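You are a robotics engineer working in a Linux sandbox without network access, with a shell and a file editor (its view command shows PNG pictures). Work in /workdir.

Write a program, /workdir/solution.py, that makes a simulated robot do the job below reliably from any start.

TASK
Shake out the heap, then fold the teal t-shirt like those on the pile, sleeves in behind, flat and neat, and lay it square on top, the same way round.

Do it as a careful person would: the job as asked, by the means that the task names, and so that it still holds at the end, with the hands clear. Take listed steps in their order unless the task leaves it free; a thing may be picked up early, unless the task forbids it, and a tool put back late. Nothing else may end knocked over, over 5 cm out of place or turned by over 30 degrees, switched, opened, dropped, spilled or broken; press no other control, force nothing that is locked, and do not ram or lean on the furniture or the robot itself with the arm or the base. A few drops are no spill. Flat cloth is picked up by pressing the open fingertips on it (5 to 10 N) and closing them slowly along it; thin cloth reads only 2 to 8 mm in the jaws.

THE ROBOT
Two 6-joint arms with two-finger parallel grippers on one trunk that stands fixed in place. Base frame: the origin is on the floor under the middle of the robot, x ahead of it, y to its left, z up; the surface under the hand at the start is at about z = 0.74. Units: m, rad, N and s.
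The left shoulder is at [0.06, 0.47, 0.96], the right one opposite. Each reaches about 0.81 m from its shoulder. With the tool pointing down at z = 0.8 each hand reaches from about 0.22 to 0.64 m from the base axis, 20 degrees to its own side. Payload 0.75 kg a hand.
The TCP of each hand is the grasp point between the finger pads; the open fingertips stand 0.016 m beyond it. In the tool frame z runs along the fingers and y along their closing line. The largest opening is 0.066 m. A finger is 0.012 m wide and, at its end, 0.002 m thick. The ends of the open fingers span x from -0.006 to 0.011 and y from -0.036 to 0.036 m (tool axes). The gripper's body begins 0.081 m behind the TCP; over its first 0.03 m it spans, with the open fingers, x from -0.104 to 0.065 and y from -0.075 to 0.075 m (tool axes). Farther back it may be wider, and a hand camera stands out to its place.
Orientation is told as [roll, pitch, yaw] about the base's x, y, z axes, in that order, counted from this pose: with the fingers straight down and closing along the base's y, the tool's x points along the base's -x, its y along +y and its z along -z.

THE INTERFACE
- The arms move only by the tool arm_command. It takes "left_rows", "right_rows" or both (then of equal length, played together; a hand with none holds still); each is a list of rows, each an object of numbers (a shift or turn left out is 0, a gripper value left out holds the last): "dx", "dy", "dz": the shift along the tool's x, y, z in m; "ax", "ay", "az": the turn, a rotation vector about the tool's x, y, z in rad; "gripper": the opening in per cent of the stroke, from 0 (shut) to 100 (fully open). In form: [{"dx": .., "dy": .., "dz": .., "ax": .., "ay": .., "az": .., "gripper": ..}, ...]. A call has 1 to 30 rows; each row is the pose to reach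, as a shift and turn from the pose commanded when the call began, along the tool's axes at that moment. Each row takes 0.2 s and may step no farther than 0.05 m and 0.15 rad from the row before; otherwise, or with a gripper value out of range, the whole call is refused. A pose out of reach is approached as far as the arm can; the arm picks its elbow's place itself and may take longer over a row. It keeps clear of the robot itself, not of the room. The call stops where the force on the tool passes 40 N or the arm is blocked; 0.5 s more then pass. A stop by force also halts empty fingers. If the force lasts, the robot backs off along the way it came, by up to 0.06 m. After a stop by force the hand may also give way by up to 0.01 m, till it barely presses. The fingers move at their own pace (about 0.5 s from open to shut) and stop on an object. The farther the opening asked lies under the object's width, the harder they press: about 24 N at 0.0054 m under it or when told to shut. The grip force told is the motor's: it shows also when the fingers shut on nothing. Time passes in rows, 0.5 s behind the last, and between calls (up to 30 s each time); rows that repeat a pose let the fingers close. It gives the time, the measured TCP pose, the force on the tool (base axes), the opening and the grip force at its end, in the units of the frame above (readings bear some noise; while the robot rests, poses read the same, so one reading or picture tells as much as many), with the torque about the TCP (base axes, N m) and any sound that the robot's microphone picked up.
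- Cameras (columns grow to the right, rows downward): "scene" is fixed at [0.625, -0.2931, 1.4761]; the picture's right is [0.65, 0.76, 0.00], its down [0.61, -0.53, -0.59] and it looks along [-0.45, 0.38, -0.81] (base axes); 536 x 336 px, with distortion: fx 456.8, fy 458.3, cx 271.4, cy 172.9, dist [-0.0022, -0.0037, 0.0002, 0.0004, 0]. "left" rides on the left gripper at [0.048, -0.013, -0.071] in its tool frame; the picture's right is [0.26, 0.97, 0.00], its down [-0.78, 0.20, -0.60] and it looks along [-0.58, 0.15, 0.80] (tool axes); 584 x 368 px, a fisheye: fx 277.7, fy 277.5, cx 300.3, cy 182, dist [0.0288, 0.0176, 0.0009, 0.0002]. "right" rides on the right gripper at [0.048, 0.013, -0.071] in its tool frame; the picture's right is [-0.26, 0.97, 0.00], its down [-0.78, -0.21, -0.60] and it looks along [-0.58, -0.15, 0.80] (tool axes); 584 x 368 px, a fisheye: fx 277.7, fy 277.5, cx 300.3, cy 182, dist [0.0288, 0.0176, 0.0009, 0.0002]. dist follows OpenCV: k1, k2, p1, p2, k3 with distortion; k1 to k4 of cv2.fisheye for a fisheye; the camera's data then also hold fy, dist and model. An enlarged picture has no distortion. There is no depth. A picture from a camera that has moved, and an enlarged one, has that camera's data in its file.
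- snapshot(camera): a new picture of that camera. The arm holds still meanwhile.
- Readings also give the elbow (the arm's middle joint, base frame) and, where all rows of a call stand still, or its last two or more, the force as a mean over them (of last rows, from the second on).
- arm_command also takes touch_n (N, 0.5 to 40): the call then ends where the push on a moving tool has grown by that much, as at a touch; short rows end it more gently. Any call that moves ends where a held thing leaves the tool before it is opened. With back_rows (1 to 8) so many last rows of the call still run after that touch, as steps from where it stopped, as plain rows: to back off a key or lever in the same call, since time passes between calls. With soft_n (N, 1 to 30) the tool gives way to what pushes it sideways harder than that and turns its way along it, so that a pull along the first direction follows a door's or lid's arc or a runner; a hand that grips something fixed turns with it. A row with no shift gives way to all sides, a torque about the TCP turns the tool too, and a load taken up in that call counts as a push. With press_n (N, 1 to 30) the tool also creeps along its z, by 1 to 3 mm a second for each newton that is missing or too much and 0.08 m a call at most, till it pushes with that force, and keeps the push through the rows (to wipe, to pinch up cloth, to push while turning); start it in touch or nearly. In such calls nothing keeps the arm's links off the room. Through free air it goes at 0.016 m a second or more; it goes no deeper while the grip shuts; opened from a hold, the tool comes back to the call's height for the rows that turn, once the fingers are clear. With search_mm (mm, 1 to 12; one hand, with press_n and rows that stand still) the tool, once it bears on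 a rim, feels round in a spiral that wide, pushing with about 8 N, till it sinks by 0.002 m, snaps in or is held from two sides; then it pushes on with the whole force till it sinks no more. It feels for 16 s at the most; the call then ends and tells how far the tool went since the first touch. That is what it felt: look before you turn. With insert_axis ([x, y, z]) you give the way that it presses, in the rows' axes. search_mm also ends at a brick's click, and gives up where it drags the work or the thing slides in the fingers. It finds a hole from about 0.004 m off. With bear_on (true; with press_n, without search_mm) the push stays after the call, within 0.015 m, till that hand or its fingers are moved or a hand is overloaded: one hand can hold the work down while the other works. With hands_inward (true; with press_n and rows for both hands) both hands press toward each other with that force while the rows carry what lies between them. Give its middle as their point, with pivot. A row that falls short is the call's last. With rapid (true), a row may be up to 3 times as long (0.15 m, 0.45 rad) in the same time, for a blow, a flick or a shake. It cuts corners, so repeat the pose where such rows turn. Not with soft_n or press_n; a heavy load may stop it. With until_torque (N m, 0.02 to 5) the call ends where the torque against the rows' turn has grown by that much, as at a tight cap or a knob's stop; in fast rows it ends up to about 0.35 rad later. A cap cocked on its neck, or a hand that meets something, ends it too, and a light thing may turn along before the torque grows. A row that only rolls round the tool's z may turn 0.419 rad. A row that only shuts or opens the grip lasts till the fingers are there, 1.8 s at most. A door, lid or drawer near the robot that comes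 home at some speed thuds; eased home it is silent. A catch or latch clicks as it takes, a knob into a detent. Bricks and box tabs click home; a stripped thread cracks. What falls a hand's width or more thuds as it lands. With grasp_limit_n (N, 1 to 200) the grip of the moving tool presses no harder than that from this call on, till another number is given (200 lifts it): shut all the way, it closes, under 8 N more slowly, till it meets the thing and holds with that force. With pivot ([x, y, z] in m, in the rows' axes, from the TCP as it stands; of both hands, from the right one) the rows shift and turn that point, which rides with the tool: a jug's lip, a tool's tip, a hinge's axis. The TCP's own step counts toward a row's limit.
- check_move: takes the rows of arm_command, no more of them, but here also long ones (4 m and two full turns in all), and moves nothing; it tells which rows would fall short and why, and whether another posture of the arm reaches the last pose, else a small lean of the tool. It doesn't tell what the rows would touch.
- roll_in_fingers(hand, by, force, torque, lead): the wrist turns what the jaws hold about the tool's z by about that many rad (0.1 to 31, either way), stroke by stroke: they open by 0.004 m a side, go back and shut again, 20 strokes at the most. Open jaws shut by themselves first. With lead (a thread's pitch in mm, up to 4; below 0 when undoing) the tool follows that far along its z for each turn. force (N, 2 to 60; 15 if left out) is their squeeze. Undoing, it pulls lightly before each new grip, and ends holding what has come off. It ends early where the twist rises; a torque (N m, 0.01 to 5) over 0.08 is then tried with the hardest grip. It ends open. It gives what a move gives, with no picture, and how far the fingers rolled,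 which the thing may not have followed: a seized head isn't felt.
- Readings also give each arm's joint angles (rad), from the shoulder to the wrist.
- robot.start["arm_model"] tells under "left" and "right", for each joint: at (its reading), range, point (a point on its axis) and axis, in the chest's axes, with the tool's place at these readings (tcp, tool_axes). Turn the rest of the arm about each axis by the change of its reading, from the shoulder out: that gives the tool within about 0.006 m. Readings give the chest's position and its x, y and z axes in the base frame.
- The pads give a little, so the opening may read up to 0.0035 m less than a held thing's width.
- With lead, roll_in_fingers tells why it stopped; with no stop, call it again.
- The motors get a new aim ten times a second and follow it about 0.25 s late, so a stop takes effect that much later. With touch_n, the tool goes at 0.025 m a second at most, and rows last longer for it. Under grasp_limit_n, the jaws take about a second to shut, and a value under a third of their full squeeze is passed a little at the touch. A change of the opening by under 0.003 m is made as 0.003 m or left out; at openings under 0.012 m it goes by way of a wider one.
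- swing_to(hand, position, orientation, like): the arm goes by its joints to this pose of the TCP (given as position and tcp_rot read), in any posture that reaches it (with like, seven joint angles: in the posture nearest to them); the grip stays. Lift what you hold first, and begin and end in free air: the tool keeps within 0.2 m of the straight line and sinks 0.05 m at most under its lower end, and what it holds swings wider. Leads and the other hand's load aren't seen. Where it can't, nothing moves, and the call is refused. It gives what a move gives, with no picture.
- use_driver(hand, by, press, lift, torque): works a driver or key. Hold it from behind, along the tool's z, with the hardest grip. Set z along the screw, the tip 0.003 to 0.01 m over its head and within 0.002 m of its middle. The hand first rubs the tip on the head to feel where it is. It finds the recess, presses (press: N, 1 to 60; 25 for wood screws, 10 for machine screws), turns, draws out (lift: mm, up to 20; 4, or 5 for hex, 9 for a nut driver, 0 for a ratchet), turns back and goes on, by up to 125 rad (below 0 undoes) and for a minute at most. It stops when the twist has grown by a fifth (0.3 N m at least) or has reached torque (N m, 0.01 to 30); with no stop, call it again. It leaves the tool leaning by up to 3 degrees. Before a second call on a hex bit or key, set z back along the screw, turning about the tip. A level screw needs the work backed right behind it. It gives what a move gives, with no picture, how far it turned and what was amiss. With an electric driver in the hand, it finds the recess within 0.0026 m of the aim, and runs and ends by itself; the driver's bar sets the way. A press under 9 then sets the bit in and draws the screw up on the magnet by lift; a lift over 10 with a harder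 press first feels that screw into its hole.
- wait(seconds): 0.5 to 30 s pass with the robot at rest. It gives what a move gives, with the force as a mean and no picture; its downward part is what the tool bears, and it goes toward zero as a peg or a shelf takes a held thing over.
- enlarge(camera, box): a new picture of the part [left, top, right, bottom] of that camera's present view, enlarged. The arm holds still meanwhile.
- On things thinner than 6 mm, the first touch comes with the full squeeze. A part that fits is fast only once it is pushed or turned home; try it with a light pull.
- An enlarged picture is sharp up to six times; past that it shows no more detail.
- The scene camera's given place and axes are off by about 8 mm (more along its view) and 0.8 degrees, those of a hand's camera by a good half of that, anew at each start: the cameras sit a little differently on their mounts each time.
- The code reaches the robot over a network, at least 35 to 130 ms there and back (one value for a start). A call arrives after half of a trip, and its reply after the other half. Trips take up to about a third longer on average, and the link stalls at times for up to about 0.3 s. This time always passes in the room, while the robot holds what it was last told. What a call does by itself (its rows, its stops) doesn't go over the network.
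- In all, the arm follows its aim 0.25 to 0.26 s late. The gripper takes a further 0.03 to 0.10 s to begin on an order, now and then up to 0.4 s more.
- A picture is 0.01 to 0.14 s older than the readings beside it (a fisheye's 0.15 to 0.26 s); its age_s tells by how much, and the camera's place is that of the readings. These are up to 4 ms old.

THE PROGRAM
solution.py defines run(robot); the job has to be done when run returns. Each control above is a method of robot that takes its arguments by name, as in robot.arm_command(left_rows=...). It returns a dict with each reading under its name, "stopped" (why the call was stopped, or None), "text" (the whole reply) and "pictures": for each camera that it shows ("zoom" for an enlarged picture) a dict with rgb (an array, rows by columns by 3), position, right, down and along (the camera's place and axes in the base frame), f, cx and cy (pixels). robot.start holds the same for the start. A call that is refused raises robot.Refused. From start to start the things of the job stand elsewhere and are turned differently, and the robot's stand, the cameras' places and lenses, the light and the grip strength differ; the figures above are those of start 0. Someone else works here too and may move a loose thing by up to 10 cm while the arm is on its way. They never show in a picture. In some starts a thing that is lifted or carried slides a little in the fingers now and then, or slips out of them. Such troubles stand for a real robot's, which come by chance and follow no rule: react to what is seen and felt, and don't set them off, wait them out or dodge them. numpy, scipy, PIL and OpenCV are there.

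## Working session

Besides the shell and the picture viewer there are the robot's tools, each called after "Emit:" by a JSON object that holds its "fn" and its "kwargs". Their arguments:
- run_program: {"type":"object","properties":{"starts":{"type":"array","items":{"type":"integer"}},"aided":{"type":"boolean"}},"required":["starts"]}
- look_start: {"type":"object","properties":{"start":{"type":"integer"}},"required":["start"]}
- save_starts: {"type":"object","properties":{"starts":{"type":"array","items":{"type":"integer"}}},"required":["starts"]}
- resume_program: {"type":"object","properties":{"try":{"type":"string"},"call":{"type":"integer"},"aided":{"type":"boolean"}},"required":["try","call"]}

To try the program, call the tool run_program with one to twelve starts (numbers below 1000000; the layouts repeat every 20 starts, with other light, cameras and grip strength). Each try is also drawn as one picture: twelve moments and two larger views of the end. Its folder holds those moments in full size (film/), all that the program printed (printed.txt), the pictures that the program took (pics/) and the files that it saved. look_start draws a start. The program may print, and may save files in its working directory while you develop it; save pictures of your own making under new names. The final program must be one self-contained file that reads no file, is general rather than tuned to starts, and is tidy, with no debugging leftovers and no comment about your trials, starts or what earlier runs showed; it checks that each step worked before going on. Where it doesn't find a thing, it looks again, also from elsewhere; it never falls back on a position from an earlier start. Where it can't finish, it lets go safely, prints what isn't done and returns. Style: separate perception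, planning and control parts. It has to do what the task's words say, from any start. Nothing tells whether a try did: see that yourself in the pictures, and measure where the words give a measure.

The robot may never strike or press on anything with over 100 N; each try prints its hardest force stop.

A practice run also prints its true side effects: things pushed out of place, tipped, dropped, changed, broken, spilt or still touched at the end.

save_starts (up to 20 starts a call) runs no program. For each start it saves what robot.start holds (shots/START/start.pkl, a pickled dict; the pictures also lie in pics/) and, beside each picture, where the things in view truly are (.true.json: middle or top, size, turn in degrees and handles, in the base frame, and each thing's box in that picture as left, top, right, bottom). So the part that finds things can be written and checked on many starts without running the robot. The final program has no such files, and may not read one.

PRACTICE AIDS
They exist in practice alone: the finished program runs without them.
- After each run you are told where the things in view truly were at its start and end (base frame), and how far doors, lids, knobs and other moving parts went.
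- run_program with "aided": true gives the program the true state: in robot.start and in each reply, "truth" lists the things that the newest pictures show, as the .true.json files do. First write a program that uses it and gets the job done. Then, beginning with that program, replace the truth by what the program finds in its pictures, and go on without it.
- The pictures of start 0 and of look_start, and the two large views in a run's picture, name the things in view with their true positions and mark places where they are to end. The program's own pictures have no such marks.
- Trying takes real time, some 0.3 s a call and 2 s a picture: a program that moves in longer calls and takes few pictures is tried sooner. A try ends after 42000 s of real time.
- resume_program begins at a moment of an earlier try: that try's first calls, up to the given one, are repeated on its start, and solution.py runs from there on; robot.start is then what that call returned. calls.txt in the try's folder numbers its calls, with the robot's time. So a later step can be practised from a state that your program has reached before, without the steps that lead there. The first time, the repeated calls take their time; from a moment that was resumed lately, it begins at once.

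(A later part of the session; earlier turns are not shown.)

```bash
cd /workdir && cat src/30_plan.py
```

```text
# ======================================================================================
# Planning
# ======================================================================================

TABLE_EDGE = 0.235  # no hand works nearer to the robot than this
HANGS = {"ends": 0.29, "shoulders": 0.375, "hem": 0.415}  # how far the shirt hangs from each hold
SPANS = {"ends": 0.53, "shoulders": 0.262, "hem": 0.285}  # how far apart the hands may hold it
OUTER = {"left": 1, "right": -1}  # each hand's own side, as the robot faces
FLANK_GRIP = {1: -0.375, -1: -0.35}  # where along the shirt each flank is taken
FLANK_PAST = 0.012  # how far past its mirror image a flank is led, as cloth springs back
CUFF_PAST = {1: (0.033, 0.02), -1: (0.05, 0.001)}  # the same for each cuff: toward the collar, and across
PAT_FORCE = 9.0  # N


def parked(hand):
    return np.array([0.3, 0.45 * OUTER[hand], 1.12]), tool_axes(0.0)


def distance_from_shoulder(hand, point):
    return float(np.linalg.norm(np.asarray(point)[:2] - LINKAGE[hand].shoulder[:2]))


def outward(hand, point):
    return heading(np.asarray(point)[:2] - LINKAGE[hand].shoulder[:2])


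def pinch_pose(hand, point, yaw, height=0.0):
    """(yaw, axes) that reach the point with both fingertips level, as near to yaw as can be, or None."""
    tip, leans = above(point, height), np.arange(0.0, 0.76, 0.05)
    choices = [(abs(turn) + 0.6 * abs(lean), yaw + turn, lean)
               for turn in np.arange(-1.5, 1.51, 0.15) for lean in np.append(leans, -leans[1:14])]
    for _, turned, lean in sorted(choices):
        axes = tool_axes(turned, lean)
        wrist = tip - axes[:, 2] * Linkage.HAND
        if wrist[0] > TABLE_EDGE and LINKAGE[hand].reaches(tip - 0.008 * UP, axes):
            return turned, axes
    return None


def grip_for_turn(hand, start, end, turn):
    """The pinch at start that can be turned and set down at end with the least twist and strain."""
    def cost(grip):
        last = pinch_pose(hand, end, grip[0] + turn) or (outward(hand, end), TOOL_DOWN)
        wrists = np.array([grip[0] - outward(hand, start), last[0] - outward(hand, end)])
        leans = np.arccos(np.clip([-grip[1][2, 2], -last[1][2, 2]], -1, 1))
        return abs(last[0] - grip[0] - turn) + 0.3 * leans.sum() + 0.12 * wrists @ wrists

    grips = (pinch_pose(hand, start, outward(hand, start) + yaw) for yaw in np.arange(-1.8, 1.9, 0.3))
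    return min(filter(None, grips), key=cost, default=None)


def can_pinch(hand, point, pile):
    return (point[0] > TABLE_EDGE + 0.008 and distance_from_shoulder(hand, point) < 0.716
            and pile.clearance(point) > 0.024)


def pinchable_near(hand, point, cloth, pile, within):
    """The spot of cloth nearest to the point that the hand can pinch, or None."""
    spots = cloth.grid.xy[cloth.depth > 0.008][::3]
    spots = np.vstack([point, spots[np.linalg.norm(spots - point, axis=1) < within]])
    return next((spot for spot in spots[np.argsort(np.linalg.norm(spots - point, axis=1))]
                 if can_pinch(hand, spot, pile)), None)


def free_lane(pile):
    """How far to the left the table is free of the pile."""
    return float(np.clip(pile.corners()[:, 1].min() - 0.035, 0.05, 0.15))


def choose_site(pile):
    """Where to spread the shirt, collar to the robot: in reach, clear of the pile, turned like it."""
    left_edge = resample(-np.array([[0.06, 0.18], [0.113, 0.234], [0.19, 0.19], [0.2, 0.16], [0.43, 0.15]]), 0.01)

    def cost(site):
        reach = max(distance_from_shoulder(hand, site.world([-0.385, -0.05 * OUTER[hand]])) for hand in HANDS)
        room = pile.clearance(site.world(left_edge)).min()
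        turn = wrap(site.angle - np.pi)
        return (30 * max(0, reach - 0.715) + 10 * max(0, 0.028 - room) + reach
                + 0.2 * abs(turn - 0.4 * pile.angle) + 0.5 * turn ** 2)

    return min((Frame((TABLE_EDGE + 0.05 * abs(turn), y), np.pi + turn) for y in np.arange(-0.2, 0.05, 0.005)
                for turn in np.arange(-0.3, 0.31, 0.02)), key=cost)


def facing(points):
    """The heading of one who holds the two points, the left one in the left hand."""
    return wrap(heading(points["left"] - points["right"]) - np.pi / 2)


def line_points(centre, angle, span):
    return {hand: np.asarray(centre) + OUTER[hand] * span / 2 * normal(direction(angle)) for hand in HANDS}


class Lay:
    """A two-handed lay: where to take the shirt, and where the line between the hands comes down.

    The hands end facing angle; they come down forward (lead 1) or backward (lead -1), the shirt trailing.
    """

    def __init__(self, hold, points, centre, angle, lead):
        self.hold, self.points, self.centre, self.angle, self.lead = hold, points, np.array(centre), angle, lead
        self.first_angle = facing(points)
        self.collar = None if hold == "ends" else angle + (0 if (hold, lead) == ("shoulders", 1) else np.pi)
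        self.span = float(np.linalg.norm(points["left"] - points["right"]))
        ends = line_points(centre, angle, self.span)
        self.grips = {hand: grip_for_turn(hand, points[hand], ends[hand], angle - self.first_angle) for hand in HANDS}

    def poses(self, centre, angle, height):
        return {hand: (above(point, height), tool_axes(self.grips[hand][0] + angle - self.first_angle))
                for hand, point in line_points(centre, angle, self.span).items()}

    def lift(self):
        """Waypoints from the table to where the shirt hangs free."""
        start = np.mean(list(self.points.values()), 0)
        hang = np.array([0.43, np.clip(self.centre[1], -0.2, -0.06)])
        turn = float(np.clip(self.angle, -0.6, 0.6)) - self.first_angle
        top = max(HANGS[self.hold], 0.36) + 0.09
        return [self.poses(start + share * (hang - start), self.first_angle + share * turn, height)
                for share, height in ((0.05, 0.06), (0.55, 0.62 * top), (1.0, top))]

    def descent(self):
        """Waypoints that set the free end on the table and roll the shirt out from there."""
        way, hang = self.lead * direction(self.angle), HANGS[self.hold]
        run = next((run for run in np.arange(hang - 0.035, 0.15, -0.01) if all(
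            distance_from_shoulder(hand, point) < 0.735
            for hand, point in line_points(self.centre - way * run, self.angle, self.span).items())), 0.15)
        return [self.poses(self.centre - way * back, self.angle, height) for back, height in (
            (run, hang + 0.035), (run, hang - 0.012), (run - 0.06, hang - 0.085), (0.015, 0.03))]

    def landing(self):
        """Where and how each hand sets its grip down."""
        ends = {}
        for hand, point in line_points(self.centre, self.angle, self.span).items():
            yaw = self.grips[hand][0] + self.angle - self.first_angle
            ends[hand] = point, (pinch_pose(hand, point, yaw) or (yaw, tool_axes(yaw)))[1]
        return ends

    def left_at(self):
        """Where the grips come to lie, left and right of the way that the hands came down."""
        return [line_points(self.centre, self.angle, self.span)[hand] for hand in HANDS[::self.lead]]


def share_out(places, left_side, cloth, pile):
    """Gives each hand one of two places (left and right of the shirt's heading), or None if it can't be."""
    points = {hand: pinchable_near(hand, places[SIDES.index(left_side * OUTER[hand])], cloth, pile, 0.025)
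              for hand in HANDS}
    if any(point is None for point in points.values()) or abs(facing(points)) > 1.9:
        return None
    return points


def plan_lay(shirt, pile, last, repeated):
    """The lay after the last one that brings the shirt nearer to lying face down at the site, or None.

    repeated tells that the last lay was the second in a row with its hold.
    """
    site, cloth, held = choose_site(pile), shirt.cloth, last and last.hold
    angle = wrap(site.angle - np.pi)
    proper = 1 if shirt.face_up else -1  # the side that the left hand holds to lay it out as wanted
    if (shirt.hem_is_straight() and not repeated) if held == "hem" else shirt.shows_hem:
        points = share_out(shirt.flat.hem, proper, cloth, pile)
        if points and abs(facing(points)) < 1.2:
            return Lay("hem", points, site.world([-0.415, 0]), angle, 1)
    if not (shirt.lies_flat or (shirt.shows_yoke and held != "shoulders")):
        if held != "ends" or not shirt.hem_corners:
            return None
        shares = (share_out(shirt.hem_corners, side, cloth, pile) for side in SIDES)
        points = min(filter(None, shares), key=lambda points: abs(facing(points)), default=None)
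        return points and Lay("hem", points, site.world([-0.415, 0]), angle, 1)
    if shirt.shows_yoke:
        shoulders = shirt.yoke.shoulders
    elif held == "shoulders":
        shoulders = [cloth.edge_grip(point) for point in last.left_at()]
    else:
        shoulders = shirt.flat.shoulders
    forward, backward = (site.world([-0.4, 0]), angle, 1), (site.world([-0.05, 0]), angle, -1)
    if points := share_out(shoulders, proper, cloth, pile):
        return Lay("shoulders", points, *(forward if shirt.face_up else backward))
    if points := share_out(shoulders, -proper, cloth, pile):
        if facing(points) < -1.1:
            return Lay("shoulders", points, *(backward if shirt.face_up else forward))
        return Lay("shoulders", points, (0.4, min(free_lane(pile) - 0.05, 0.04)), 1.5, 1)  # to change hands there
    return None


def plan_diagonal(cloth, head, pile):
    """The lay by both ends of a shirt that was drawn out long from its head, or None if it is too short."""
    tail = cloth.farthest_from(head)
    head = cloth.farthest_from(tail)
    points = {hand: pinchable_near(hand, cloth.edge_grip(end), cloth, pile, 0.025)
              for hand, end in zip(HANDS, (tail, head))}
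    if np.linalg.norm(tail - head) < 0.38 or any(point is None for point in points.values()):
        return None
    return Lay("ends", points, (0.55, free_lane(pile) - 0.24), 0.0, 1)


def plan_hang(cloth, held, pile):
    """Up to three tips to hang the shirt from, the best first: sharp ones, away from where it was held."""
    tips = list(cloth.tips())
    if len(held) == 1:
        far = np.linalg.norm(cloth.farthest_from(held[0]) - held[0])
        tips.sort(key=lambda tip: np.linalg.norm(tip - held[0]) < far - 0.03)
    tips.sort(key=lambda tip: any(np.linalg.norm(tip - point) < 0.08 for point in held))
    return [point for point in map(cloth.edge_grip, tips) if can_pinch("right", point, pile)][:3]


class Stroke:
    """One hand pinches the cloth, leads it through (point, height) waypoints and combs it as it lets go."""

    def __init__(self, hand, start, frame, waypoints, comb=0.0):
        self.hand, self.start, self.waypoints, self.comb = hand, start, waypoints, comb
        self.end, self.last = waypoints[-1]
        first = pinch_pose(hand, start, wrap(frame.angle, np.pi))
        final = first and pinch_pose(hand, self.end, first[0], self.last + 0.01)
        if final is None:
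            raise Trouble("a side of the shirt is out of reach")
        self.axes = first[1], final[1]

    def over(self):
        def axes_at(point):
            share = min(1, np.linalg.norm(point - self.start) / (np.linalg.norm(self.end - self.start) + 1e-6))
            return self.axes[0] @ rot_about(share * rot_vector(self.axes[0].T @ self.axes[1]))

        return [(above(point, height), axes_at(point)) for point, height in self.waypoints]

    def off(self):
        way = unit(self.end - self.start)
        return [(above(self.end + way * run, height), self.axes[1]) for run, height in (
            (0.003, self.last - 0.002), (self.comb + 0.005, self.last - 0.003), (self.comb + 0.01, 0.08))]


def low_arc(start, end, top, last):
    """Waypoints that roll an edge over, low above the cloth."""
    length = np.linalg.norm(end - start)
    return [(start + unit(end - start) * run, height) for run, height in (
        (0.007, 0.02), (min(0.03, 0.25 * length), 0.8 * top), (min(0.065, 0.5 * length), top),
        (length - min(0.035, 0.25 * length), 0.85 * top), (length - 0.005, last))]


def hand_for(side):
    """The hand for a side of the shirt whose collar points to the robot."""
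    return "right" if side == 1 else "left"


def side_grip(cloth, side, point, pile):
    spot = pinchable_near(hand_for(side), point, cloth, pile, 0.03)
    if spot is None:
        raise Trouble("a side of the shirt is out of reach")
    return spot


def cuff_corner(cloth, frame, side):
    """The outermost corner of a sleeve."""
    local = frame.local(cloth.outline)
    return cloth.outline[np.argmax(np.where(np.abs(local[:, 0] + 0.11) < 0.065, local @ [0.36, side], -1))]


def plan_trail(cloth, frame, side, pile):
    """Lifts a shoulder till its sleeve hangs free and brings it down inward: the sleeve trails out straight."""
    start = side_grip(cloth, side, cloth.edge_grip(frame.world([-0.05, 0.145 * side]), 0.01), pile)
    path = [(-0.065, 0.133, 0.03), (-0.09, 0.133, 0.1), (-0.078, 0.087, 0.055), (-0.065, 0.055, 0.025)]
    return Stroke(hand_for(side), start, frame,
                  [(frame.world([ahead, left * side]), height) for ahead, left, height in path])


def plan_pull(cloth, frame, side, pile):
    """Draws a trailed sleeve out to its place by the cuff."""
    start = side_grip(cloth, side, cloth.edge_grip(cuff_corner(cloth, frame, side), 0.008), pile)
    end = frame.world([-0.105, 0.217 * side])
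    return Stroke(hand_for(side), start, frame, [(start + share * (end - start), height) for share, height in (
        (0.1, 0.02), (0.4, 0.025), (0.8, 0.018), (1.0, 0.012))])


def plan_flank(cloth, frame, side, pile):
    """Rolls the lower flank of one side onto the back, as near to the hem as the hand reaches."""
    for ahead in np.arange(FLANK_GRIP[side], -0.28, 0.005):
        edges = cloth.edges(frame, ahead - 0.005, ahead + 0.005)
        middle, left = (edges[1] + edges[-1]) / 2, edges[side] - 0.008 * side
        start, end = frame.world([[ahead, left], [ahead, 2 * middle + side * (pile.width - FLANK_PAST) - left]])
        if distance_from_shoulder(hand_for(side), end) < 0.73:
            with contextlib.suppress(Trouble):
                return Stroke(hand_for(side), start, frame, low_arc(start, end, 0.04, 0.015), 0.006)
    raise Trouble("a side of the shirt is out of reach")


def plan_sleeve(cloth, frame, side, pile):
    """Rolls the shoulder and sleeve of one side onto the back."""
    start = side_grip(cloth, side, cloth.edge_grip(cuff_corner(cloth, frame, side), 0.011), pile)
    ahead, left = frame.local(start)
    onward, across = CUFF_PAST[side]
    end = frame.world([ahead + onward, side * (pile.width - across) - left])
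    return Stroke(hand_for(side), start, frame, low_arc(start, end, 0.06, 0.025), 0.022)


class Strip(Frame):
    """The shirt with both sides folded in: its middle line, from the collar, and its widths."""

    PLACES = {"shoulders": (-0.06, -0.11), "middle": (-0.19, -0.25), "hem": (-0.35, -0.4)}

    def __init__(self, cloth, flat):
        self.edges = {name: cloth.edges(flat, *place) for name, place in self.PLACES.items()}
        self.widths = {name: edges[1] - edges[-1] for name, edges in self.edges.items()}
        slope, offset = np.polyfit([np.mean(place) for place in self.PLACES.values()],
                                   [(edges[1] + edges[-1]) / 2 for edges in self.edges.values()], 1)
        ahead = flat.local(cloth.outline)[:, 0]
        super().__init__(flat.world([ahead.max(), offset]), flat.angle + np.arctan(slope))
        self.length = float(np.ptp(ahead))


class Halving:
    """Both hands pinch the shoulders with the sleeves that lie on them, and lay them over on the hem."""

    GRIP, END = 0.042, 0.324  # how far from the collar's first place the hands take hold, at the least, and let go
    DRIFT = 0.006  # how far the shoulders slide to the robot's left as they are let go

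    def __init__(self, cloth, strip):
        self.strip, self.held = strip, {}
        outline, turn = strip.local(cloth.outline), wrap(strip.angle - np.pi)
        for hand in HANDS:
            side = -OUTER[hand]
            corner = outline[np.argmax(outline @ [0.6, side])]
            back = float(np.clip(0.012 - corner[0], self.GRIP, 0.075))
            self.held[hand] = back, cloth.edges(strip, -back - 0.018, -back + 0.002)[side] - 0.014 * side
        # On their way up the hands draw the strip within easy reach and bring the shoulders to its middle.
        self.shift = np.array([max(0.0, strip.origin[0] - TABLE_EDGE - 0.015),
                               self.DRIFT - np.mean([left for _, left in self.held.values()])])
        # The wrists lean away from each other, and from the robot's own body.
        self.axes = {hand: tool_axes(-OUTER[hand] * (np.pi / 2 + max(0.2, -OUTER[hand] * turn)), 0.5) for hand in HANDS}

    def pose(self, hand, back, height, swing, spread):
        """The pose for the shoulders so far from the collar's first place, so high and turned over by swing."""
        farther, left = self.held[hand][0] - self.GRIP, self.held[hand][1] - OUTER[hand] * spread
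        shift = self.shift * [min(swing, 1), swing / np.pi]
        point = self.strip.world(shift + [-back - farther * np.cos(swing), left])
        return above(point, height - farther * np.sin(swing)), self.axes[hand]

    def poses(self, keys, spread=0.007):
        return {hand: [self.pose(hand, *key, spread) for key in keys] for hand in HANDS}

    def approach(self):
        return {hand: self.pose(hand, 0.08, 0.14, 0.0, 0.04) for hand in HANDS}

    def grips(self):
        return {hand: (self.strip.world([-back, left]), self.axes[hand]) for hand, (back, left) in self.held.items()}

    def up(self):
        return self.poses([(0.048, 0.03, 0.0), (0.05, 0.1, 0.6), (0.055, 0.2, 1.15)])

    def over(self):
        return self.poses([(0.135, 0.19, 1.5), (self.END - 0.09, 0.12, 2.1), (self.END - 0.026, 0.055, 2.7),
                           (self.END, 0.035, np.pi)])

    def off(self):
        """The opening fingers comb the collar forward, both to the same line."""
        paths = self.poses([(self.END + 0.003, 0.032, np.pi)])
        for hand, (back, _) in self.held.items():
            paths[hand] += [self.pose(hand, self.END + back - self.GRIP + run, height, np.pi, 0.007)
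                            for run, height in ((0.025, 0.03), (0.03, 0.09))]
        return paths

    def away(self):
        return {hand: self.pose(hand, 0.27, 0.2, 0.0, 0.1) for hand in HANDS}


def clamp_axes(hand, toward, tilt):
    """Fingers toward a heading, tilted from the vertical, one jaw over the other."""
    return rot_z(toward) @ rot_y(-tilt) @ rot_z(OUTER[hand] * np.pi / 2) @ TOOL_DOWN


class Carry:
    """Both hands clamp the shoulders with the hem under them, let the fold hang and lay it on the pile."""

    OPENING, DEPTH = 0.055, 0.038
    TILT = {"left": 0.55, "right": 0.78}

    def __init__(self, packet, pile, back=0.062):
        self.packet, self.pile, self.top = packet, pile, pile.height + 0.01
        ahead, self.hang = packet.length / 2 - back, packet.length - back
        edges = packet.cloth.edges(packet, ahead - 0.03, ahead)
        self.held = {hand: np.array([ahead, edges[OUTER[hand]] - OUTER[hand] * self.DEPTH]) for hand in HANDS}
        self.toward = {"left": min(-1.3, -1.15 - pile.angle), "right": float(np.clip(1.2 - pile.angle, 0.85, 1.3))}

    def jaws(self, hand, short, height, opening):
        """The pose with the lower fingertip so far short of where it is to hold, and so high."""
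        toward, tilt = self.toward[hand], self.TILT[hand]
        middle = self.held[hand] + direction(toward) * (opening / 2 * np.cos(tilt) - short)
        return (above(self.packet.world(middle), height + opening / 2 * np.sin(tilt)),
                clamp_axes(hand, self.packet.angle + toward, tilt))

    def closing(self, hand, height, widths):
        """Poses in which the lower finger goes on under the cloth while the upper one comes straight down."""
        return [self.jaws(hand, min(0.018, max(width - 0.006, 0) * np.cos(self.TILT[hand])), height, max(width, 0.008))
                for width in widths]

    def pose(self, hand, frame, back, height, roll):
        """The pose for the shirt lying in the frame, drawn back and up, the jaws rolled to keep the collar up."""
        tip = above(frame.world(self.held[hand] + [-back, 0.005 * OUTER[hand]]), height)
        return tip, clamp_axes(hand, frame.angle + self.toward[hand], 0.8) @ rot_z(OUTER[hand] * roll)

    def lift(self):
        return {hand: [self.pose(hand, self.packet, *key) for key in (
            (0.004, 0.03, 0.1), (0.04, 0.1, 0.3), (0.09, self.top + self.hang + 0.02, 0.4))] for hand in HANDS}

    def above_pile(self, keys):
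        target = Frame(self.pile.world([-0.003, 0]), self.pile.angle)
        return {hand: [self.pose(hand, target, back, self.top + rise, roll) for back, rise, roll in keys]
                for hand in HANDS}

    def across(self):
        return self.above_pile([(self.hang - 0.025, self.hang + 0.02, 0.4)])

    def descent(self):
        return self.above_pile([(self.hang - 0.025, self.hang - 0.02, 0.4), (0.085, 0.105, 0.4), (0.035, 0.058, 0.35),
                                (0.004, 0.03, 0.275), (0.0, 0.016, 0.1)])

    def in_reach(self):
        """Whether the right hand can go all the way with its wrist still bent."""
        linkage = LINKAGE["right"]
        poses = [(tip, linkage.lean_to_reach(tip, axes)) for tip, axes in self.descent()["right"][::2]]
        return all(linkage.reaches(*pose) and linkage.inverse(*pose)[4] > 0.25 for pose in poses)


def withdrawal(tip, axes):
    """Waypoints that draw the opening jaws out from the side of a folded shirt."""
    back = -unit(axes[:, 2] * [1, 1, 0])
    return [(tip + back * run + UP * rise, axes)
            for run, rise in ((0, 0.002), (0.002, 0.003), (0.04, 0.012), (0.08, 0.07))]


def plan_pats(pile):
    """For each pat of the left hand on the shirt on the pile, the pose over it and the one that presses."""
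    axes, pats = tool_axes(pile.angle), []
    for row, ahead in enumerate(np.linspace(0.032, -0.068, 4)):
        for left in (0.052, 0.0, -0.052)[::(-1) ** row]:
            point = pile.world([ahead, left])
            pressing = 0.014 - PAT_FORCE * LINKAGE["left"].give(point)
            pats.append([(above(point, pile.height + rise), axes) for rise in (0.062, pressing)])
    return pats


class Push:
    """The open fingertips of one hand slide the pile square to one of its sides, by its lowest shirt."""

    HEIGHT = 0.007

    def __init__(self, pile, shift, loaded, margin=0.0):
        self.shift, way = shift @ pile.axes, unit(shift @ pile.axes)
        contact = pile.origin - way * (np.abs(unit(shift)) @ [pile.length, pile.width] / 2 + 0.016)
        self.start, self.end = contact - 0.02 * way, contact + self.shift
        self.length = float(np.linalg.norm(self.end - self.start))
        self.moved = pile.placed(pile.origin + self.shift)
        leans = (0.45, 0.3, 0.15, 0.0) if loaded else (0.1, 0.0, -0.2)  # away from a shirt on the pile
        choices = [(hand, tool_axes(heading(way) + turn, lean * np.cos(turn)))
                   for lean in leans for hand in HANDS for turn in (0, np.pi)]
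        self.hand, self.axes = next((choice for choice in choices if self.can_stand(*choice, margin)), (None, None))

    def can_stand(self, hand, axes, margin):
        linkage, tips = LINKAGE[hand], [above(point, 0.0) for point in (self.start, self.end)]
        return all(linkage.reaches(tip, axes) and abs(linkage.inverse(tip, axes)[5]) < 2.3
                   and (tip - axes[:, 2] * Linkage.HAND)[0] > TABLE_EDGE - 0.01 + margin for tip in tips)

    def pose(self, run, height):
        return above(self.start + run * unit(self.shift), height), self.axes


def pushes_for(pile, shift, loaded, margin=0.0):
    """The pushes along and across that shift the pile; one that no hand can make has no hand."""
    pushes = []
    for part in np.diag(shift) if loaded else np.diag(shift)[::-1]:
        if np.linalg.norm(part) > 0.012:
            pushes.append(Push(pile, part, loaded, margin))
            pile = pushes[-1].moved if pushes[-1].hand else pile
    return pushes


def plan_push(packet, pile):
    """The next of the least pushes that bring the pile in reach of both hands and that can be undone.

    None if the pile is in reach.
    """
    def shifted(shift):
        return pile.placed(pile.world(shift))

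    if Carry(packet, pile).in_reach():
        return None
    runs = np.append(0, np.arange(0.015, 0.13, 0.005))
    shifts = sorted((-np.array(pair) for pair in itertools.product(runs, runs) if any(pair)),
                    key=lambda shift: 0.03 * np.count_nonzero(shift) - shift.sum())
    for room, spare, margin in ((0.045, 0.006, 0.025), (0.03, 0.0, 0.01)):
        for shift in shifts:
            if (shifted(shift).clearance(packet.cloth.outline).min() > room
                    and Carry(packet, shifted(shift - spare * unit(shift))).in_reach()):
                pushes = pushes_for(pile, shift, False) + pushes_for(shifted(shift), -shift, True, margin)
                if all(push.hand for push in pushes):
                    return pushes[0]
    raise Trouble("the pile is out of reach")


def plan_push_back(pile, home):
    """The next push that brings the pile back to its place, or None."""
    shift = pile.local(home)
    return next((push for push in pushes_for(pile, shift * (np.abs(shift) > 0.02), True) if push.hand), None)
```

```bash
cd /workdir && cat src/40_control.py src/45_hands.py
```

```text
# ======================================================================================
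# Control
# ======================================================================================

FRICTION_LAG = np.array([0.0034, 0.0107, 0.0075, 0.002, 0.001, 0.006])
STROKE = 0.066


class Arm:
    """What is known of one arm: its calibration, its readings and its last command."""

    def __init__(self, hand):
        self.hand = hand
        self.linkage = LINKAGE[hand]
        self.offsets = np.zeros(6)  # true joint angles less the readings
        self.mount = np.zeros(6)  # turn and shift of the camera on its mount
        self.lag = np.zeros(6)  # how far the joints trail their aim
        self.joints = self.width = self.force = None
        self.command = None  # the commanded pose, in the terms of the readings
        self.sure = False  # whether the command is known rather than guessed
        self.goal = None  # the true pose that the command stands for

    def read(self, reply):
        self.joints = np.array(reply[self.hand + "_joint angles"])[Linkage.JOINTS]
        self.width = reply[self.hand + "_width"]
        self.force = np.array(reply[self.hand + "_wrist_force"])

    def pose(self):
        return self.linkage.forward(self.joints + self.offsets)

    def tip(self):
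        return self.pose()[0]

    def guess_command(self):
        self.command = self.linkage.forward(self.joints - self.linkage.sag(self.joints) + self.lag)
        self.goal = self.pose()

    def commands_for(self, poses):
        """Commands that take the true fingertips through the poses, allowing for sag and friction."""
        previous, commands = self.linkage.inverse(*self.goal), []
        for pose in poses:
            q = self.linkage.inverse(*pose)
            self.lag = np.clip(self.lag + q - previous, -FRICTION_LAG, FRICTION_LAG)
            previous = q
            commands.append(self.linkage.forward(q - self.offsets - self.linkage.sag(q) + self.lag))
        return commands


def step_between(a, b):
    """Shift of the TCP and turn from the pose a to the pose b, along the axes of a."""
    shift = b[0] - a[0] - TIP * (b[1][:, 2] - a[1][:, 2])
    return a[1].T @ shift, rot_vector(a[1].T @ b[1])


def row_between(a, b):
    return dict(zip(("dx", "dy", "dz", "ax", "ay", "az"), map(float, np.concatenate(step_between(a, b)))))


def pose_between(a, b, share):
    return a[0] + share * (b[0] - a[0]), a[1] @ rot_about(share * step_between(a, b)[1])


def sample_paths(arms, paths, speed, turn_rate):
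    """Poses, one a row, that lead the fingertips of the hands through their waypoints in step.

    A waypoint is (fingertip position, tool axes); axes of None keep those before.
    """
    fine = {}
    for hand, waypoints in paths.items():
        tip, axes = arms[hand].goal
        fine[hand] = [(tip, axes)]
        for next_tip, next_axes in waypoints:
            next_axes = axes if next_axes is None else next_axes
            turn = rot_vector(axes.T @ next_axes)
            for share in np.linspace(0, 1, 13 if len(waypoints) < 6 else 5)[1:]:
                point = tip + share * (next_tip - tip)
                fine[hand].append((point, LINKAGE[hand].lean_to_reach(point, axes @ rot_about(turn * share))))
            tip, axes = np.asarray(next_tip, float), next_axes
    cost = np.max([[max(np.linalg.norm(b[0] - a[0]) / speed,
                        np.linalg.norm(rot_vector(a[1].T @ b[1])) / turn_rate)
                    for a, b in zip(poses, poses[1:])] for poses in fine.values()], axis=0)
    clock = np.append(0, np.cumsum(cost + 1e-9))
    count = max(1, int(np.ceil(clock[-1] / 0.2)))
    places = np.interp(np.arange(1, count + 1) / count * clock[-1], clock, np.arange(len(clock)))
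    spans = np.minimum(places.astype(int), len(clock) - 2)
    return {hand: [pose_between(poses[i], poses[i + 1], place - i) for i, place in zip(spans, places)]
            for hand, poses in fine.items()}


class Body:
    """Moves the hands in true base coordinates."""

    def __init__(self, robot):
        self.robot = robot
        self.arms = {hand: Arm(hand) for hand in HANDS}
        self.read(robot.start)
        for arm in self.arms.values():
            arm.guess_command()

    def read(self, reply):
        for arm in self.arms.values():
            arm.read(reply)

    def send(self, rows, **options):
        """Plays rows; tells whether they ran to their end."""
        try:
            reply = self.robot.arm_command(**{hand + "_rows": r for hand, r in rows.items()}, **options)
        except self.robot.Refused as refusal:
            raise Trouble("a move was refused") from refusal
        self.read(reply)
        whole = not reply["stopped"] and "as far as the arm can" not in reply["text"]
        exact = whole and "press_n" not in options
        for hand in rows:
            arm = self.arms[hand]
            if not (exact and arm.sure):
                arm.guess_command()
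            arm.sure = exact and (arm.sure or arm.tip()[2] > TABLE_Z + 0.015)
        return whole

    def play(self, poses, opening=None, rapid=False):
        """Takes the hands through the poses, one a row; a step too long for a row is split."""
        waiting = {hand: self.arms[hand].commands_for(path) for hand, path in poses.items()}
        longest = np.array([0.049, 0.147]) * (3 if rapid else 1)
        while any(waiting.values()):
            rows = {hand: [] for hand in poses}
            origins = {hand: self.arms[hand].command for hand in poses}
            for _ in range(30):
                if not any(waiting.values()):
                    break
                parts = int(np.ceil(1e-6 + max(
                    np.max(np.linalg.norm(step_between(self.arms[hand].command, queue[0]), axis=1) / longest)
                    for hand, queue in waiting.items())))
                for hand, queue in waiting.items():
                    arm = self.arms[hand]
                    arm.command = queue.pop(0) if parts == 1 else pose_between(arm.command, queue[0], 1 / parts)
                    rows[hand].append(row_between(origins[hand], arm.command))
            for hand in poses:
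                self.arms[hand].goal = poses[hand][-1]
                if opening and hand in opening:
                    rows[hand][0]["gripper"] = 100 * opening[hand] / STROKE
            if not self.send(rows, **({"rapid": True} if rapid else {})):
                raise Trouble("an arm was stopped on its way")

    def move(self, paths, speed=0.2, opening=None, rest=0):
        """Leads the fingertips through waypoints, both hands in step, and rests for some rows."""
        rapid = speed > 0.22
        poses = sample_paths(self.arms, paths, speed, 1.9 if rapid else 0.64)
        self.play({hand: path + [path[-1]] * rest for hand, path in poses.items()}, opening, rapid)

    def travel(self, goals, opening=None, rest=0):
        """Brisk move of empty hands, each by its joints to one pose, never lower than its ends."""
        paths = {}
        for hand, (tip, axes) in goals.items():
            linkage, start = LINKAGE[hand], self.arms[hand].goal
            ends = linkage.inverse(*start), linkage.inverse(tip, linkage.lean_to_reach(tip, axes))
            paths[hand] = [linkage.forward(q) for q in np.linspace(*ends, 9)[1:]]
            for point, _ in paths[hand]:
                point[2] = max(point[2], min(tip[2], start[0][2]))
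        self.move(paths, 0.5, opening, rest)

    def grip(self, hands, width, **options):
        self.send({hand: [{"gripper": 100 * width / STROKE}] for hand in hands}, **options)

    def play_gripping(self, poses, widths):
        """Takes the hands through a few close poses, one a row, each with its own opening."""
        rows = {}
        for hand, path in poses.items():
            arm = self.arms[hand]
            path = [(tip, arm.linkage.lean_to_reach(tip, axes)) for tip, axes in path]
            commands = arm.commands_for(path)
            rows[hand] = [dict(row_between(arm.command, command), gripper=100 * width / STROKE)
                          for command, width in zip(commands, widths)]
            arm.command, arm.goal = commands[-1], path[-1]
        self.send(rows)

    def bend_elbows(self):
        """Swings back an arm whose elbow has passed through the straight."""
        for hand, arm in self.arms.items():
            if arm.joints[2] < 0.35:
                tip, axes = parked(hand)
                with contextlib.suppress(self.robot.Refused):
                    self.read(self.robot.swing_to(
                        hand=hand, position=(tip + TIP * UP).tolist(), orientation=[0.0, 0.0, 0.0],
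                        like=np.insert(arm.linkage.inverse(tip, axes), 2, 0.0).tolist()))
                arm.sure = False
                arm.guess_command()

    def picture(self, hand, box=None):
        arm = self.arms[hand]
        if box:
            view = View(hand, arm.joints, self.robot.enlarge(camera=hand, box=box)["pictures"]["zoom"])
        else:
            view = View(hand, arm.joints, self.robot.snapshot(camera=hand)["pictures"][hand])
        view.place(arm.offsets, arm.mount)
        return view


class Eyes:
    """Takes the pictures and keeps track of the pile."""

    POSTURES = np.array([
        [0.70, 0.32, 0.86, 0.10, 1.87, 0.66], [0.23, -0.34, 1.33, 0.37, 1.85, 1.88],
        [0.72, 0.50, 1.16, -0.44, 1.21, 2.50], [0.48, 0.62, 1.00, 0.69, 1.43, -0.11],
        [0.95, 0.30, 1.50, -0.46, 0.90, -0.78], [0.57, 0.27, 1.32, 0.00, 1.30, -2.31],
        [0.34, -0.09, 1.80, -0.38, 0.92, -2.00], [0.10, 0.00, 1.40, 0.00, 1.60, -0.60]])
    OVERLOOK = {"left": np.array([0.475, -0.158, 0.866, 0.736, 1.536, 2.192]),
                "right": np.array([0.672, -0.209, 0.859, 0.451, 1.609, 2.305])}

    def __init__(self, body):
        self.body, self.clear, self.pile = body, {}, None

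    def calibrate(self):
        """Finds how the arms and their cameras truly stand, from views of the table; tells if that worked."""
        body, views = self.body, []
        body.travel({hand: parked(hand) for hand in HANDS})
        for hand in HANDS:
            own = []
            for joints in [self.OVERLOOK[hand], *self.POSTURES]:
                body.travel({hand: LINKAGE[hand].forward(joints)}, rest=3)
                own.append(body.picture(hand))
            body.travel({hand: parked(hand)})
            self.clear[hand] = clear_of_fingers(own)
            for view in own:
                view.clear = self.clear[hand]
            views += own
        errors, agreeing = calibrate(views)
        for hand, arm in body.arms.items():
            arm.offsets, arm.mount = errors[hand]
            arm.goal = arm.pose()
        return agreeing > 0.6

    def overlook(self, swing=0.0):
        """Both hands rise for a view of the whole table."""
        self.body.travel({hand: LINKAGE[hand].forward(self.OVERLOOK[hand] + [swing, 0, 0, 0, 0, 0]) for hand in HANDS},
                         {hand: STROKE for hand in HANDS}, rest=2)
        views = [self.body.picture(hand) for hand in HANDS]
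        for view in views:
            view.clear = self.clear[view.hand]
        return views

    def close_up(self, views, outline, height, pile=None):
        """Enlarged views of what lies within the outline, and the cloth that they show."""
        low, high = outline.min(0) - 0.025, outline.max(0) + 0.025
        corners = np.array([above((x, y), height) for x in (low[0], high[0]) for y in (low[1], high[1])])
        enlarged = [self.body.picture(view.hand, view.box_around(corners)) for view in views]
        for close, wide in zip(enlarged, views):
            close.share_clear(wide)
        return enlarged, find_cloth(enlarged, Grid((low[0], high[0]), (low[1], high[1]), 0.001), height, pile)

    def look(self, height=0.004):
        """Close views of the shirt and the cloth in them; looks from elsewhere if it doesn't show."""
        for swing in (0.0, 0.25, -0.25):
            views = self.overlook(swing)
            self.pile = find_pile(views, self.pile) or self.pile
            rough = self.pile and find_cloth(views, TABLE, height, self.pile)
            if rough:
                views, cloth = self.close_up(views, rough.outline, height, self.pile)
                if cloth:
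                    return views, cloth
        raise Trouble("the shirt or the pile is not to be seen")

    def sees_shirt_on_table(self):
        cloth = find_cloth(self.overlook(), TABLE, 0.015, self.pile)
        return bool(cloth) and self.pile.clearance(cloth.centre) > 0.07

    def look_at_packet(self, collar_way):
        """The folded shirt as it lies on the table."""
        return Packet(*self.look(0.02), collar_way, 0.02)

    def look_at_pile(self):
        """The shirt as it lies on the pile."""
        height = self.pile.height + 0.022
        for swing in (0.0, 0.25, -0.25):
            views, cloth = self.close_up(self.overlook(swing), self.pile.corners(0.05), height)
            if cloth:
                return Packet(views, cloth, self.pile.axes[0], height)
        raise Trouble("the pile is not to be seen")


class Hands:
    """Handles cloth."""

    SQUEEZE, PRESS = 25, 8.0  # N
    OPENING = 0.033  # before a pinch
    EMPTY = 0.0007  # jaws that read less hold nothing
    THIN = 0.0052  # jaws that read less hold a single tip of the shirt
    LAYERS = 0.0043  # jaws that read more hold all layers of a folded side

    def __init__(self, body):
        self.body = body

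    def empty(self, hands):
        return [hand for hand in hands if self.body.arms[hand].width < self.EMPTY]

    def check_held(self, hands):
        if self.empty(hands):
            raise Trouble("the cloth is not in the fingers")

    def touch_down(self, grips, thickness):
        """Lowers the fingertips at their (point, axes) till each bears on the cloth with some newtons."""
        gives = {hand: LINKAGE[hand].give(point) for hand, (point, _) in grips.items()}
        heights = {hand: thickness - 5 * give for hand, give in gives.items()}
        for _ in range(4):
            self.body.move({hand: [(above(grips[hand][0], height), grips[hand][1])]
                            for hand, height in heights.items()}, 0.15)
            missing = {hand: self.PRESS - self.body.arms[hand].force[2] for hand in heights}
            heights = {hand: height - min(0.001 + missing[hand] * gives[hand], 0.009)
                       for hand, height in heights.items() if missing[hand] > 3.5}
            if not heights:
                return

    def pinch(self, grips, middle, thickness=0.003):
        """Presses the open fingertips on the cloth and shuts them slowly; a hand that misses tries again, wider."""
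        for wider in (0.0, 0.01, 0.017):
            self.body.travel({hand: (above(point, 0.055 + thickness), axes) for hand, (point, axes) in grips.items()},
                             {hand: self.OPENING + wider for hand in grips})
            self.touch_down(grips, thickness)
            self.body.grip(grips, 0.0, grasp_limit_n=self.SQUEEZE)
            grips = {hand: (grips[hand][0] + 0.008 * unit(middle - grips[hand][0]), grips[hand][1])
                     for hand in self.empty(grips)}
            if not grips:
                return
        raise Trouble("the cloth could not be pinched")

    def open_on_table(self, hands):
        """Undoes a pinch: the fingertips open along the table and smooth out the pleat."""
        poses = {hand: self.body.arms[hand].goal for hand in hands}
        self.body.play_gripping({hand: [(tip - 0.0011 * UP * (row % 2), axes) for row in range(1, 5)]
                                 for hand, (tip, axes) in poses.items()}, np.linspace(0.01, self.OPENING + 0.003, 4))
        self.body.move({hand: [(above(tip, 0.08), axes)] for hand, (tip, axes) in poses.items()})

    def set_down(self, grips):
        self.touch_down(grips, 0.002)
        self.open_on_table(grips)

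    def shake(self, hands, stroke, times):
        poses = {}
        for hand in hands:
            tip, axes = self.body.arms[hand].goal
            poses[hand] = [(tip - UP * drop, LINKAGE[hand].lean_to_reach(tip - UP * drop, axes))
                           for drop in [stroke, stroke, 0, 0] * times]
        self.body.play(poses, rapid=True)

    def stretch(self, most):
        """Draws the hands apart till the cloth between them is taut; gives their distance."""
        arms = self.body.arms
        apart = unit((arms["left"].goal[0] - arms["right"].goal[0]) * [1, 1, 0])
        self.body.play({hand: [(arm.goal[0] + 0.008 * OUTER[hand] * apart, arm.goal[1])] * 2
                        for hand, arm in arms.items()})
        self.body.send({hand: [row_between(arm.command, (arm.command[0] + OUTER[hand] * apart * way, arm.command[1]))
                               for way in np.linspace(0, most / 2, 5)[1:]] for hand, arm in arms.items()}, touch_n=4)
        for arm in arms.values():
            arm.guess_command()
        self.check_held(HANDS)
        return float(np.linalg.norm(arms["left"].tip() - arms["right"].tip()))

    def take_tip(self, points, middle):
        """The right hand pinches the first of the points where the cloth is thin, else the last."""
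        for point in points:
            self.pinch({"right": (point, pinch_pose("right", point, outward("right", point))[1])}, middle, 0.005)
            if self.body.arms["right"].width < self.THIN or point is points[-1]:
                return
            self.open_on_table(["right"])

    def hang_out(self):
        """The right hand lifts what it holds, shakes it and draws it out long; gives where it lets go."""
        def pose(x, y, height):
            return above((x, y), height), tool_axes(outward("right", (x, y)))

        start, end = self.body.arms["right"].goal[0][:2], np.array([0.42, -0.505])
        self.body.move({"right": [pose(*(start + [0.42, -0.1]) / 2, 0.3), pose(0.42, -0.1, 0.66)]}, 0.4)
        self.shake(["right"], 0.1, 2)
        self.check_held(["right"])
        self.body.move({"right": [pose(0.42, 0.0, 0.56), pose(0.42, -0.28, 0.23), pose(0.42, -0.5, 0.025)]}, 0.3)
        self.set_down({"right": (end, pose(*end, 0)[1])})
        return end

    def take(self, lay, middle):
        self.pinch({hand: (point, lay.grips[hand][1]) for hand, point in lay.points.items()}, middle)

    def lay_out(self, lay):
        """Both hands lift what they hold, stretch and shake it and lay it out."""
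        def follow(waypoints, speed, rest=0):
            self.body.move({hand: [poses[hand] for poses in waypoints] for hand in HANDS}, speed, rest=rest)

        lay.span = min(lay.span, 0.42 if lay.hold == "ends" else 0.23)
        follow(lay.lift(), 0.35, rest=1)
        lay.span = min(self.stretch(min(SPANS[lay.hold] - lay.span - 0.008, 0.1)) - 0.005, SPANS[lay.hold])
        self.shake(HANDS, 0.07, 1 if lay.hold == "hem" else 2)
        follow(lay.descent(), 0.3)
        self.check_held(HANDS)
        self.set_down(lay.landing())

    def lead(self, strokes, middle):
        self.pinch({stroke.hand: (stroke.start, stroke.axes[0]) for stroke in strokes}, middle)
        self.body.move({stroke.hand: stroke.over() for stroke in strokes}, 0.15, rest=1)
        self.check_held([stroke.hand for stroke in strokes])

    def pull(self, strokes, middle):
        self.lead(strokes, middle)
        self.set_down({stroke.hand: (stroke.end, stroke.axes[1]) for stroke in strokes})

    def roll(self, stroke, middle):
        hand = stroke.hand
        self.lead([stroke], middle)
        self.body.move({hand: stroke.off()}, 0.08, {hand: 0.025})
        self.body.travel({hand: (above((0.4, 0.3 * OUTER[hand]), 0.21), tool_axes(0.0))})

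    def halve(self, halving, middle):
        self.body.travel(halving.approach())
        self.pinch(halving.grips(), middle, 0.011)
        self.body.move(halving.up(), 0.15, rest=1)
        self.body.move(halving.over(), 0.15, rest=1)
        self.check_held(HANDS)
        self.body.move(halving.off(), 0.08, {hand: 0.025 for hand in HANDS})
        self.body.travel(halving.away())

    def clamp(self, carry):
        """Slides the lower fingers under the folded shirt's sides and shuts the jaws; tells if all layers are in."""
        wide, arms = carry.OPENING, self.body.arms
        self.body.travel({hand: carry.jaws(hand, 0.052, 0.07, wide) for hand in HANDS}, {hand: wide for hand in HANDS})
        beside = {hand: carry.jaws(hand, 0.052, 0.0, wide) for hand in HANDS}
        self.touch_down({hand: (tip[:2], axes) for hand, (tip, axes) in beside.items()}, 0.018)
        levels = {hand: arms[hand].goal[0][2] - tip[2] + LINKAGE[hand].give(tip[:2]) * max(0, arms[hand].force[2] - 3.5)
                  for hand, (tip, _) in beside.items()}
        self.body.move({hand: [carry.jaws(hand, short, levels[hand], wide) for short in (0.05, 0.018)]
                        for hand in HANDS}, 0.1)
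        widths = [0.045, 0.036, 0.028, 0.02, 0.012, 0.0]
        self.body.play_gripping({hand: carry.closing(hand, levels[hand], widths) for hand in HANDS}, widths)
        if max(arm.width for arm in arms.values()) > 0.01:
            self.body.grip(HANDS, 0.0)
        return all(self.LAYERS < arm.width < 0.015 for arm in arms.values())

    def unclamp(self):
        self.body.move({hand: withdrawal(*arm.goal) for hand, arm in self.body.arms.items()}, 0.08,
                       {hand: 0.035 for hand in HANDS})

    def carry(self, carry):
        self.body.move(carry.lift(), 0.15)
        self.body.move(carry.across(), 0.15, rest=3)
        self.check_held(HANDS)
        self.body.move(carry.descent(), 0.1, rest=1)
        self.unclamp()

    def pat(self, pats):
        self.body.travel({"left": pats[0][0], "right": parked("right")}, {"left": 0.026})
        for (last, _), (over, pressing) in zip(pats[:1] + pats, pats):
            self.body.move({"left": [last, over, pressing]})
        self.body.move({"left": [over]})

    def take_off(self, packet):
        """The left hand lifts the shirt straight off the pile and lets it down on the table."""
        grip = pinch_pose("left", packet.origin, outward("left", packet.origin))
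        if grip is None:
            raise Trouble("the pile is out of reach")
        self.pinch({"left": (packet.origin, grip[1])}, packet.origin, packet.height)
        self.body.move({"left": [(above(packet.origin, 0.5), None)]}, 0.15)
        far, end = np.array([0.4, -0.16]), np.array([0.42, -0.03])
        axes = tool_axes(outward("left", end))
        self.body.move({"left": [(above(far, 0.42), axes), (above(far, 0.2), axes), (above(end, 0.06), axes)]})
        self.body.move({"left": [(above(end, height), axes) for height in (0.05, 0.2)]}, 0.1, {"left": STROKE})

    def push(self, push):
        """Pushes in short steps, with the fingertips kept just over the table."""
        hand, arm, level = push.hand, self.body.arms[push.hand], push.HEIGHT + 0.004
        self.body.travel({hand: push.pose(0.0, 0.14)}, {hand: STROKE})
        for start in (0.0, -0.015, -0.03):
            self.body.move({hand: [push.pose(start, height) for height in (0.08, level)]}, 0.15)
            if arm.force[2] < self.PRESS:
                break
            self.body.move({hand: [push.pose(start, 0.08)]}, 0.15)
        else:
            raise Trouble("the fingers do not get down beside the pile")
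        for run in np.linspace(start, push.length, 2 + int((push.length - start) / 0.03)):
            level -= np.clip(arm.tip()[2] - TABLE_Z - push.HEIGHT, -0.008, 0.012 * (arm.force[2] < self.PRESS))
            self.body.move({hand: [push.pose(run, level)]}, 0.07)
        self.body.move({hand: [push.pose(push.length - 0.02, 0.02), push.pose(push.length - 0.04, 0.14)]})

    def let_go(self):
        """Lowers whatever is held to the table, opens the fingers and lifts them clear."""
        arms = self.body.arms
        for arm in arms.values():
            arm.guess_command()
        holding = [hand for hand, arm in arms.items()
                   if self.EMPTY < arm.width < 0.02 and arm.tip()[2] > TABLE_Z + 0.12]
        if holding:
            middle = np.mean([arms[hand].tip() for hand in holding], 0)
            shift = above((0.45, -0.12), 0.1) - middle
            with contextlib.suppress(Trouble):
                if len(holding) == 1:
                    self.body.travel({hand: parked(hand) for hand in HANDS if hand not in holding})
                self.body.move({hand: [(arms[hand].tip() + shift, None)] for hand in holding})
        with contextlib.suppress(Trouble):
            self.body.grip(HANDS, 0.04)
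            self.body.bend_elbows()
            self.body.move({hand: [(arm.tip() + 0.08 * UP, None)] for hand, arm in arms.items()})
```

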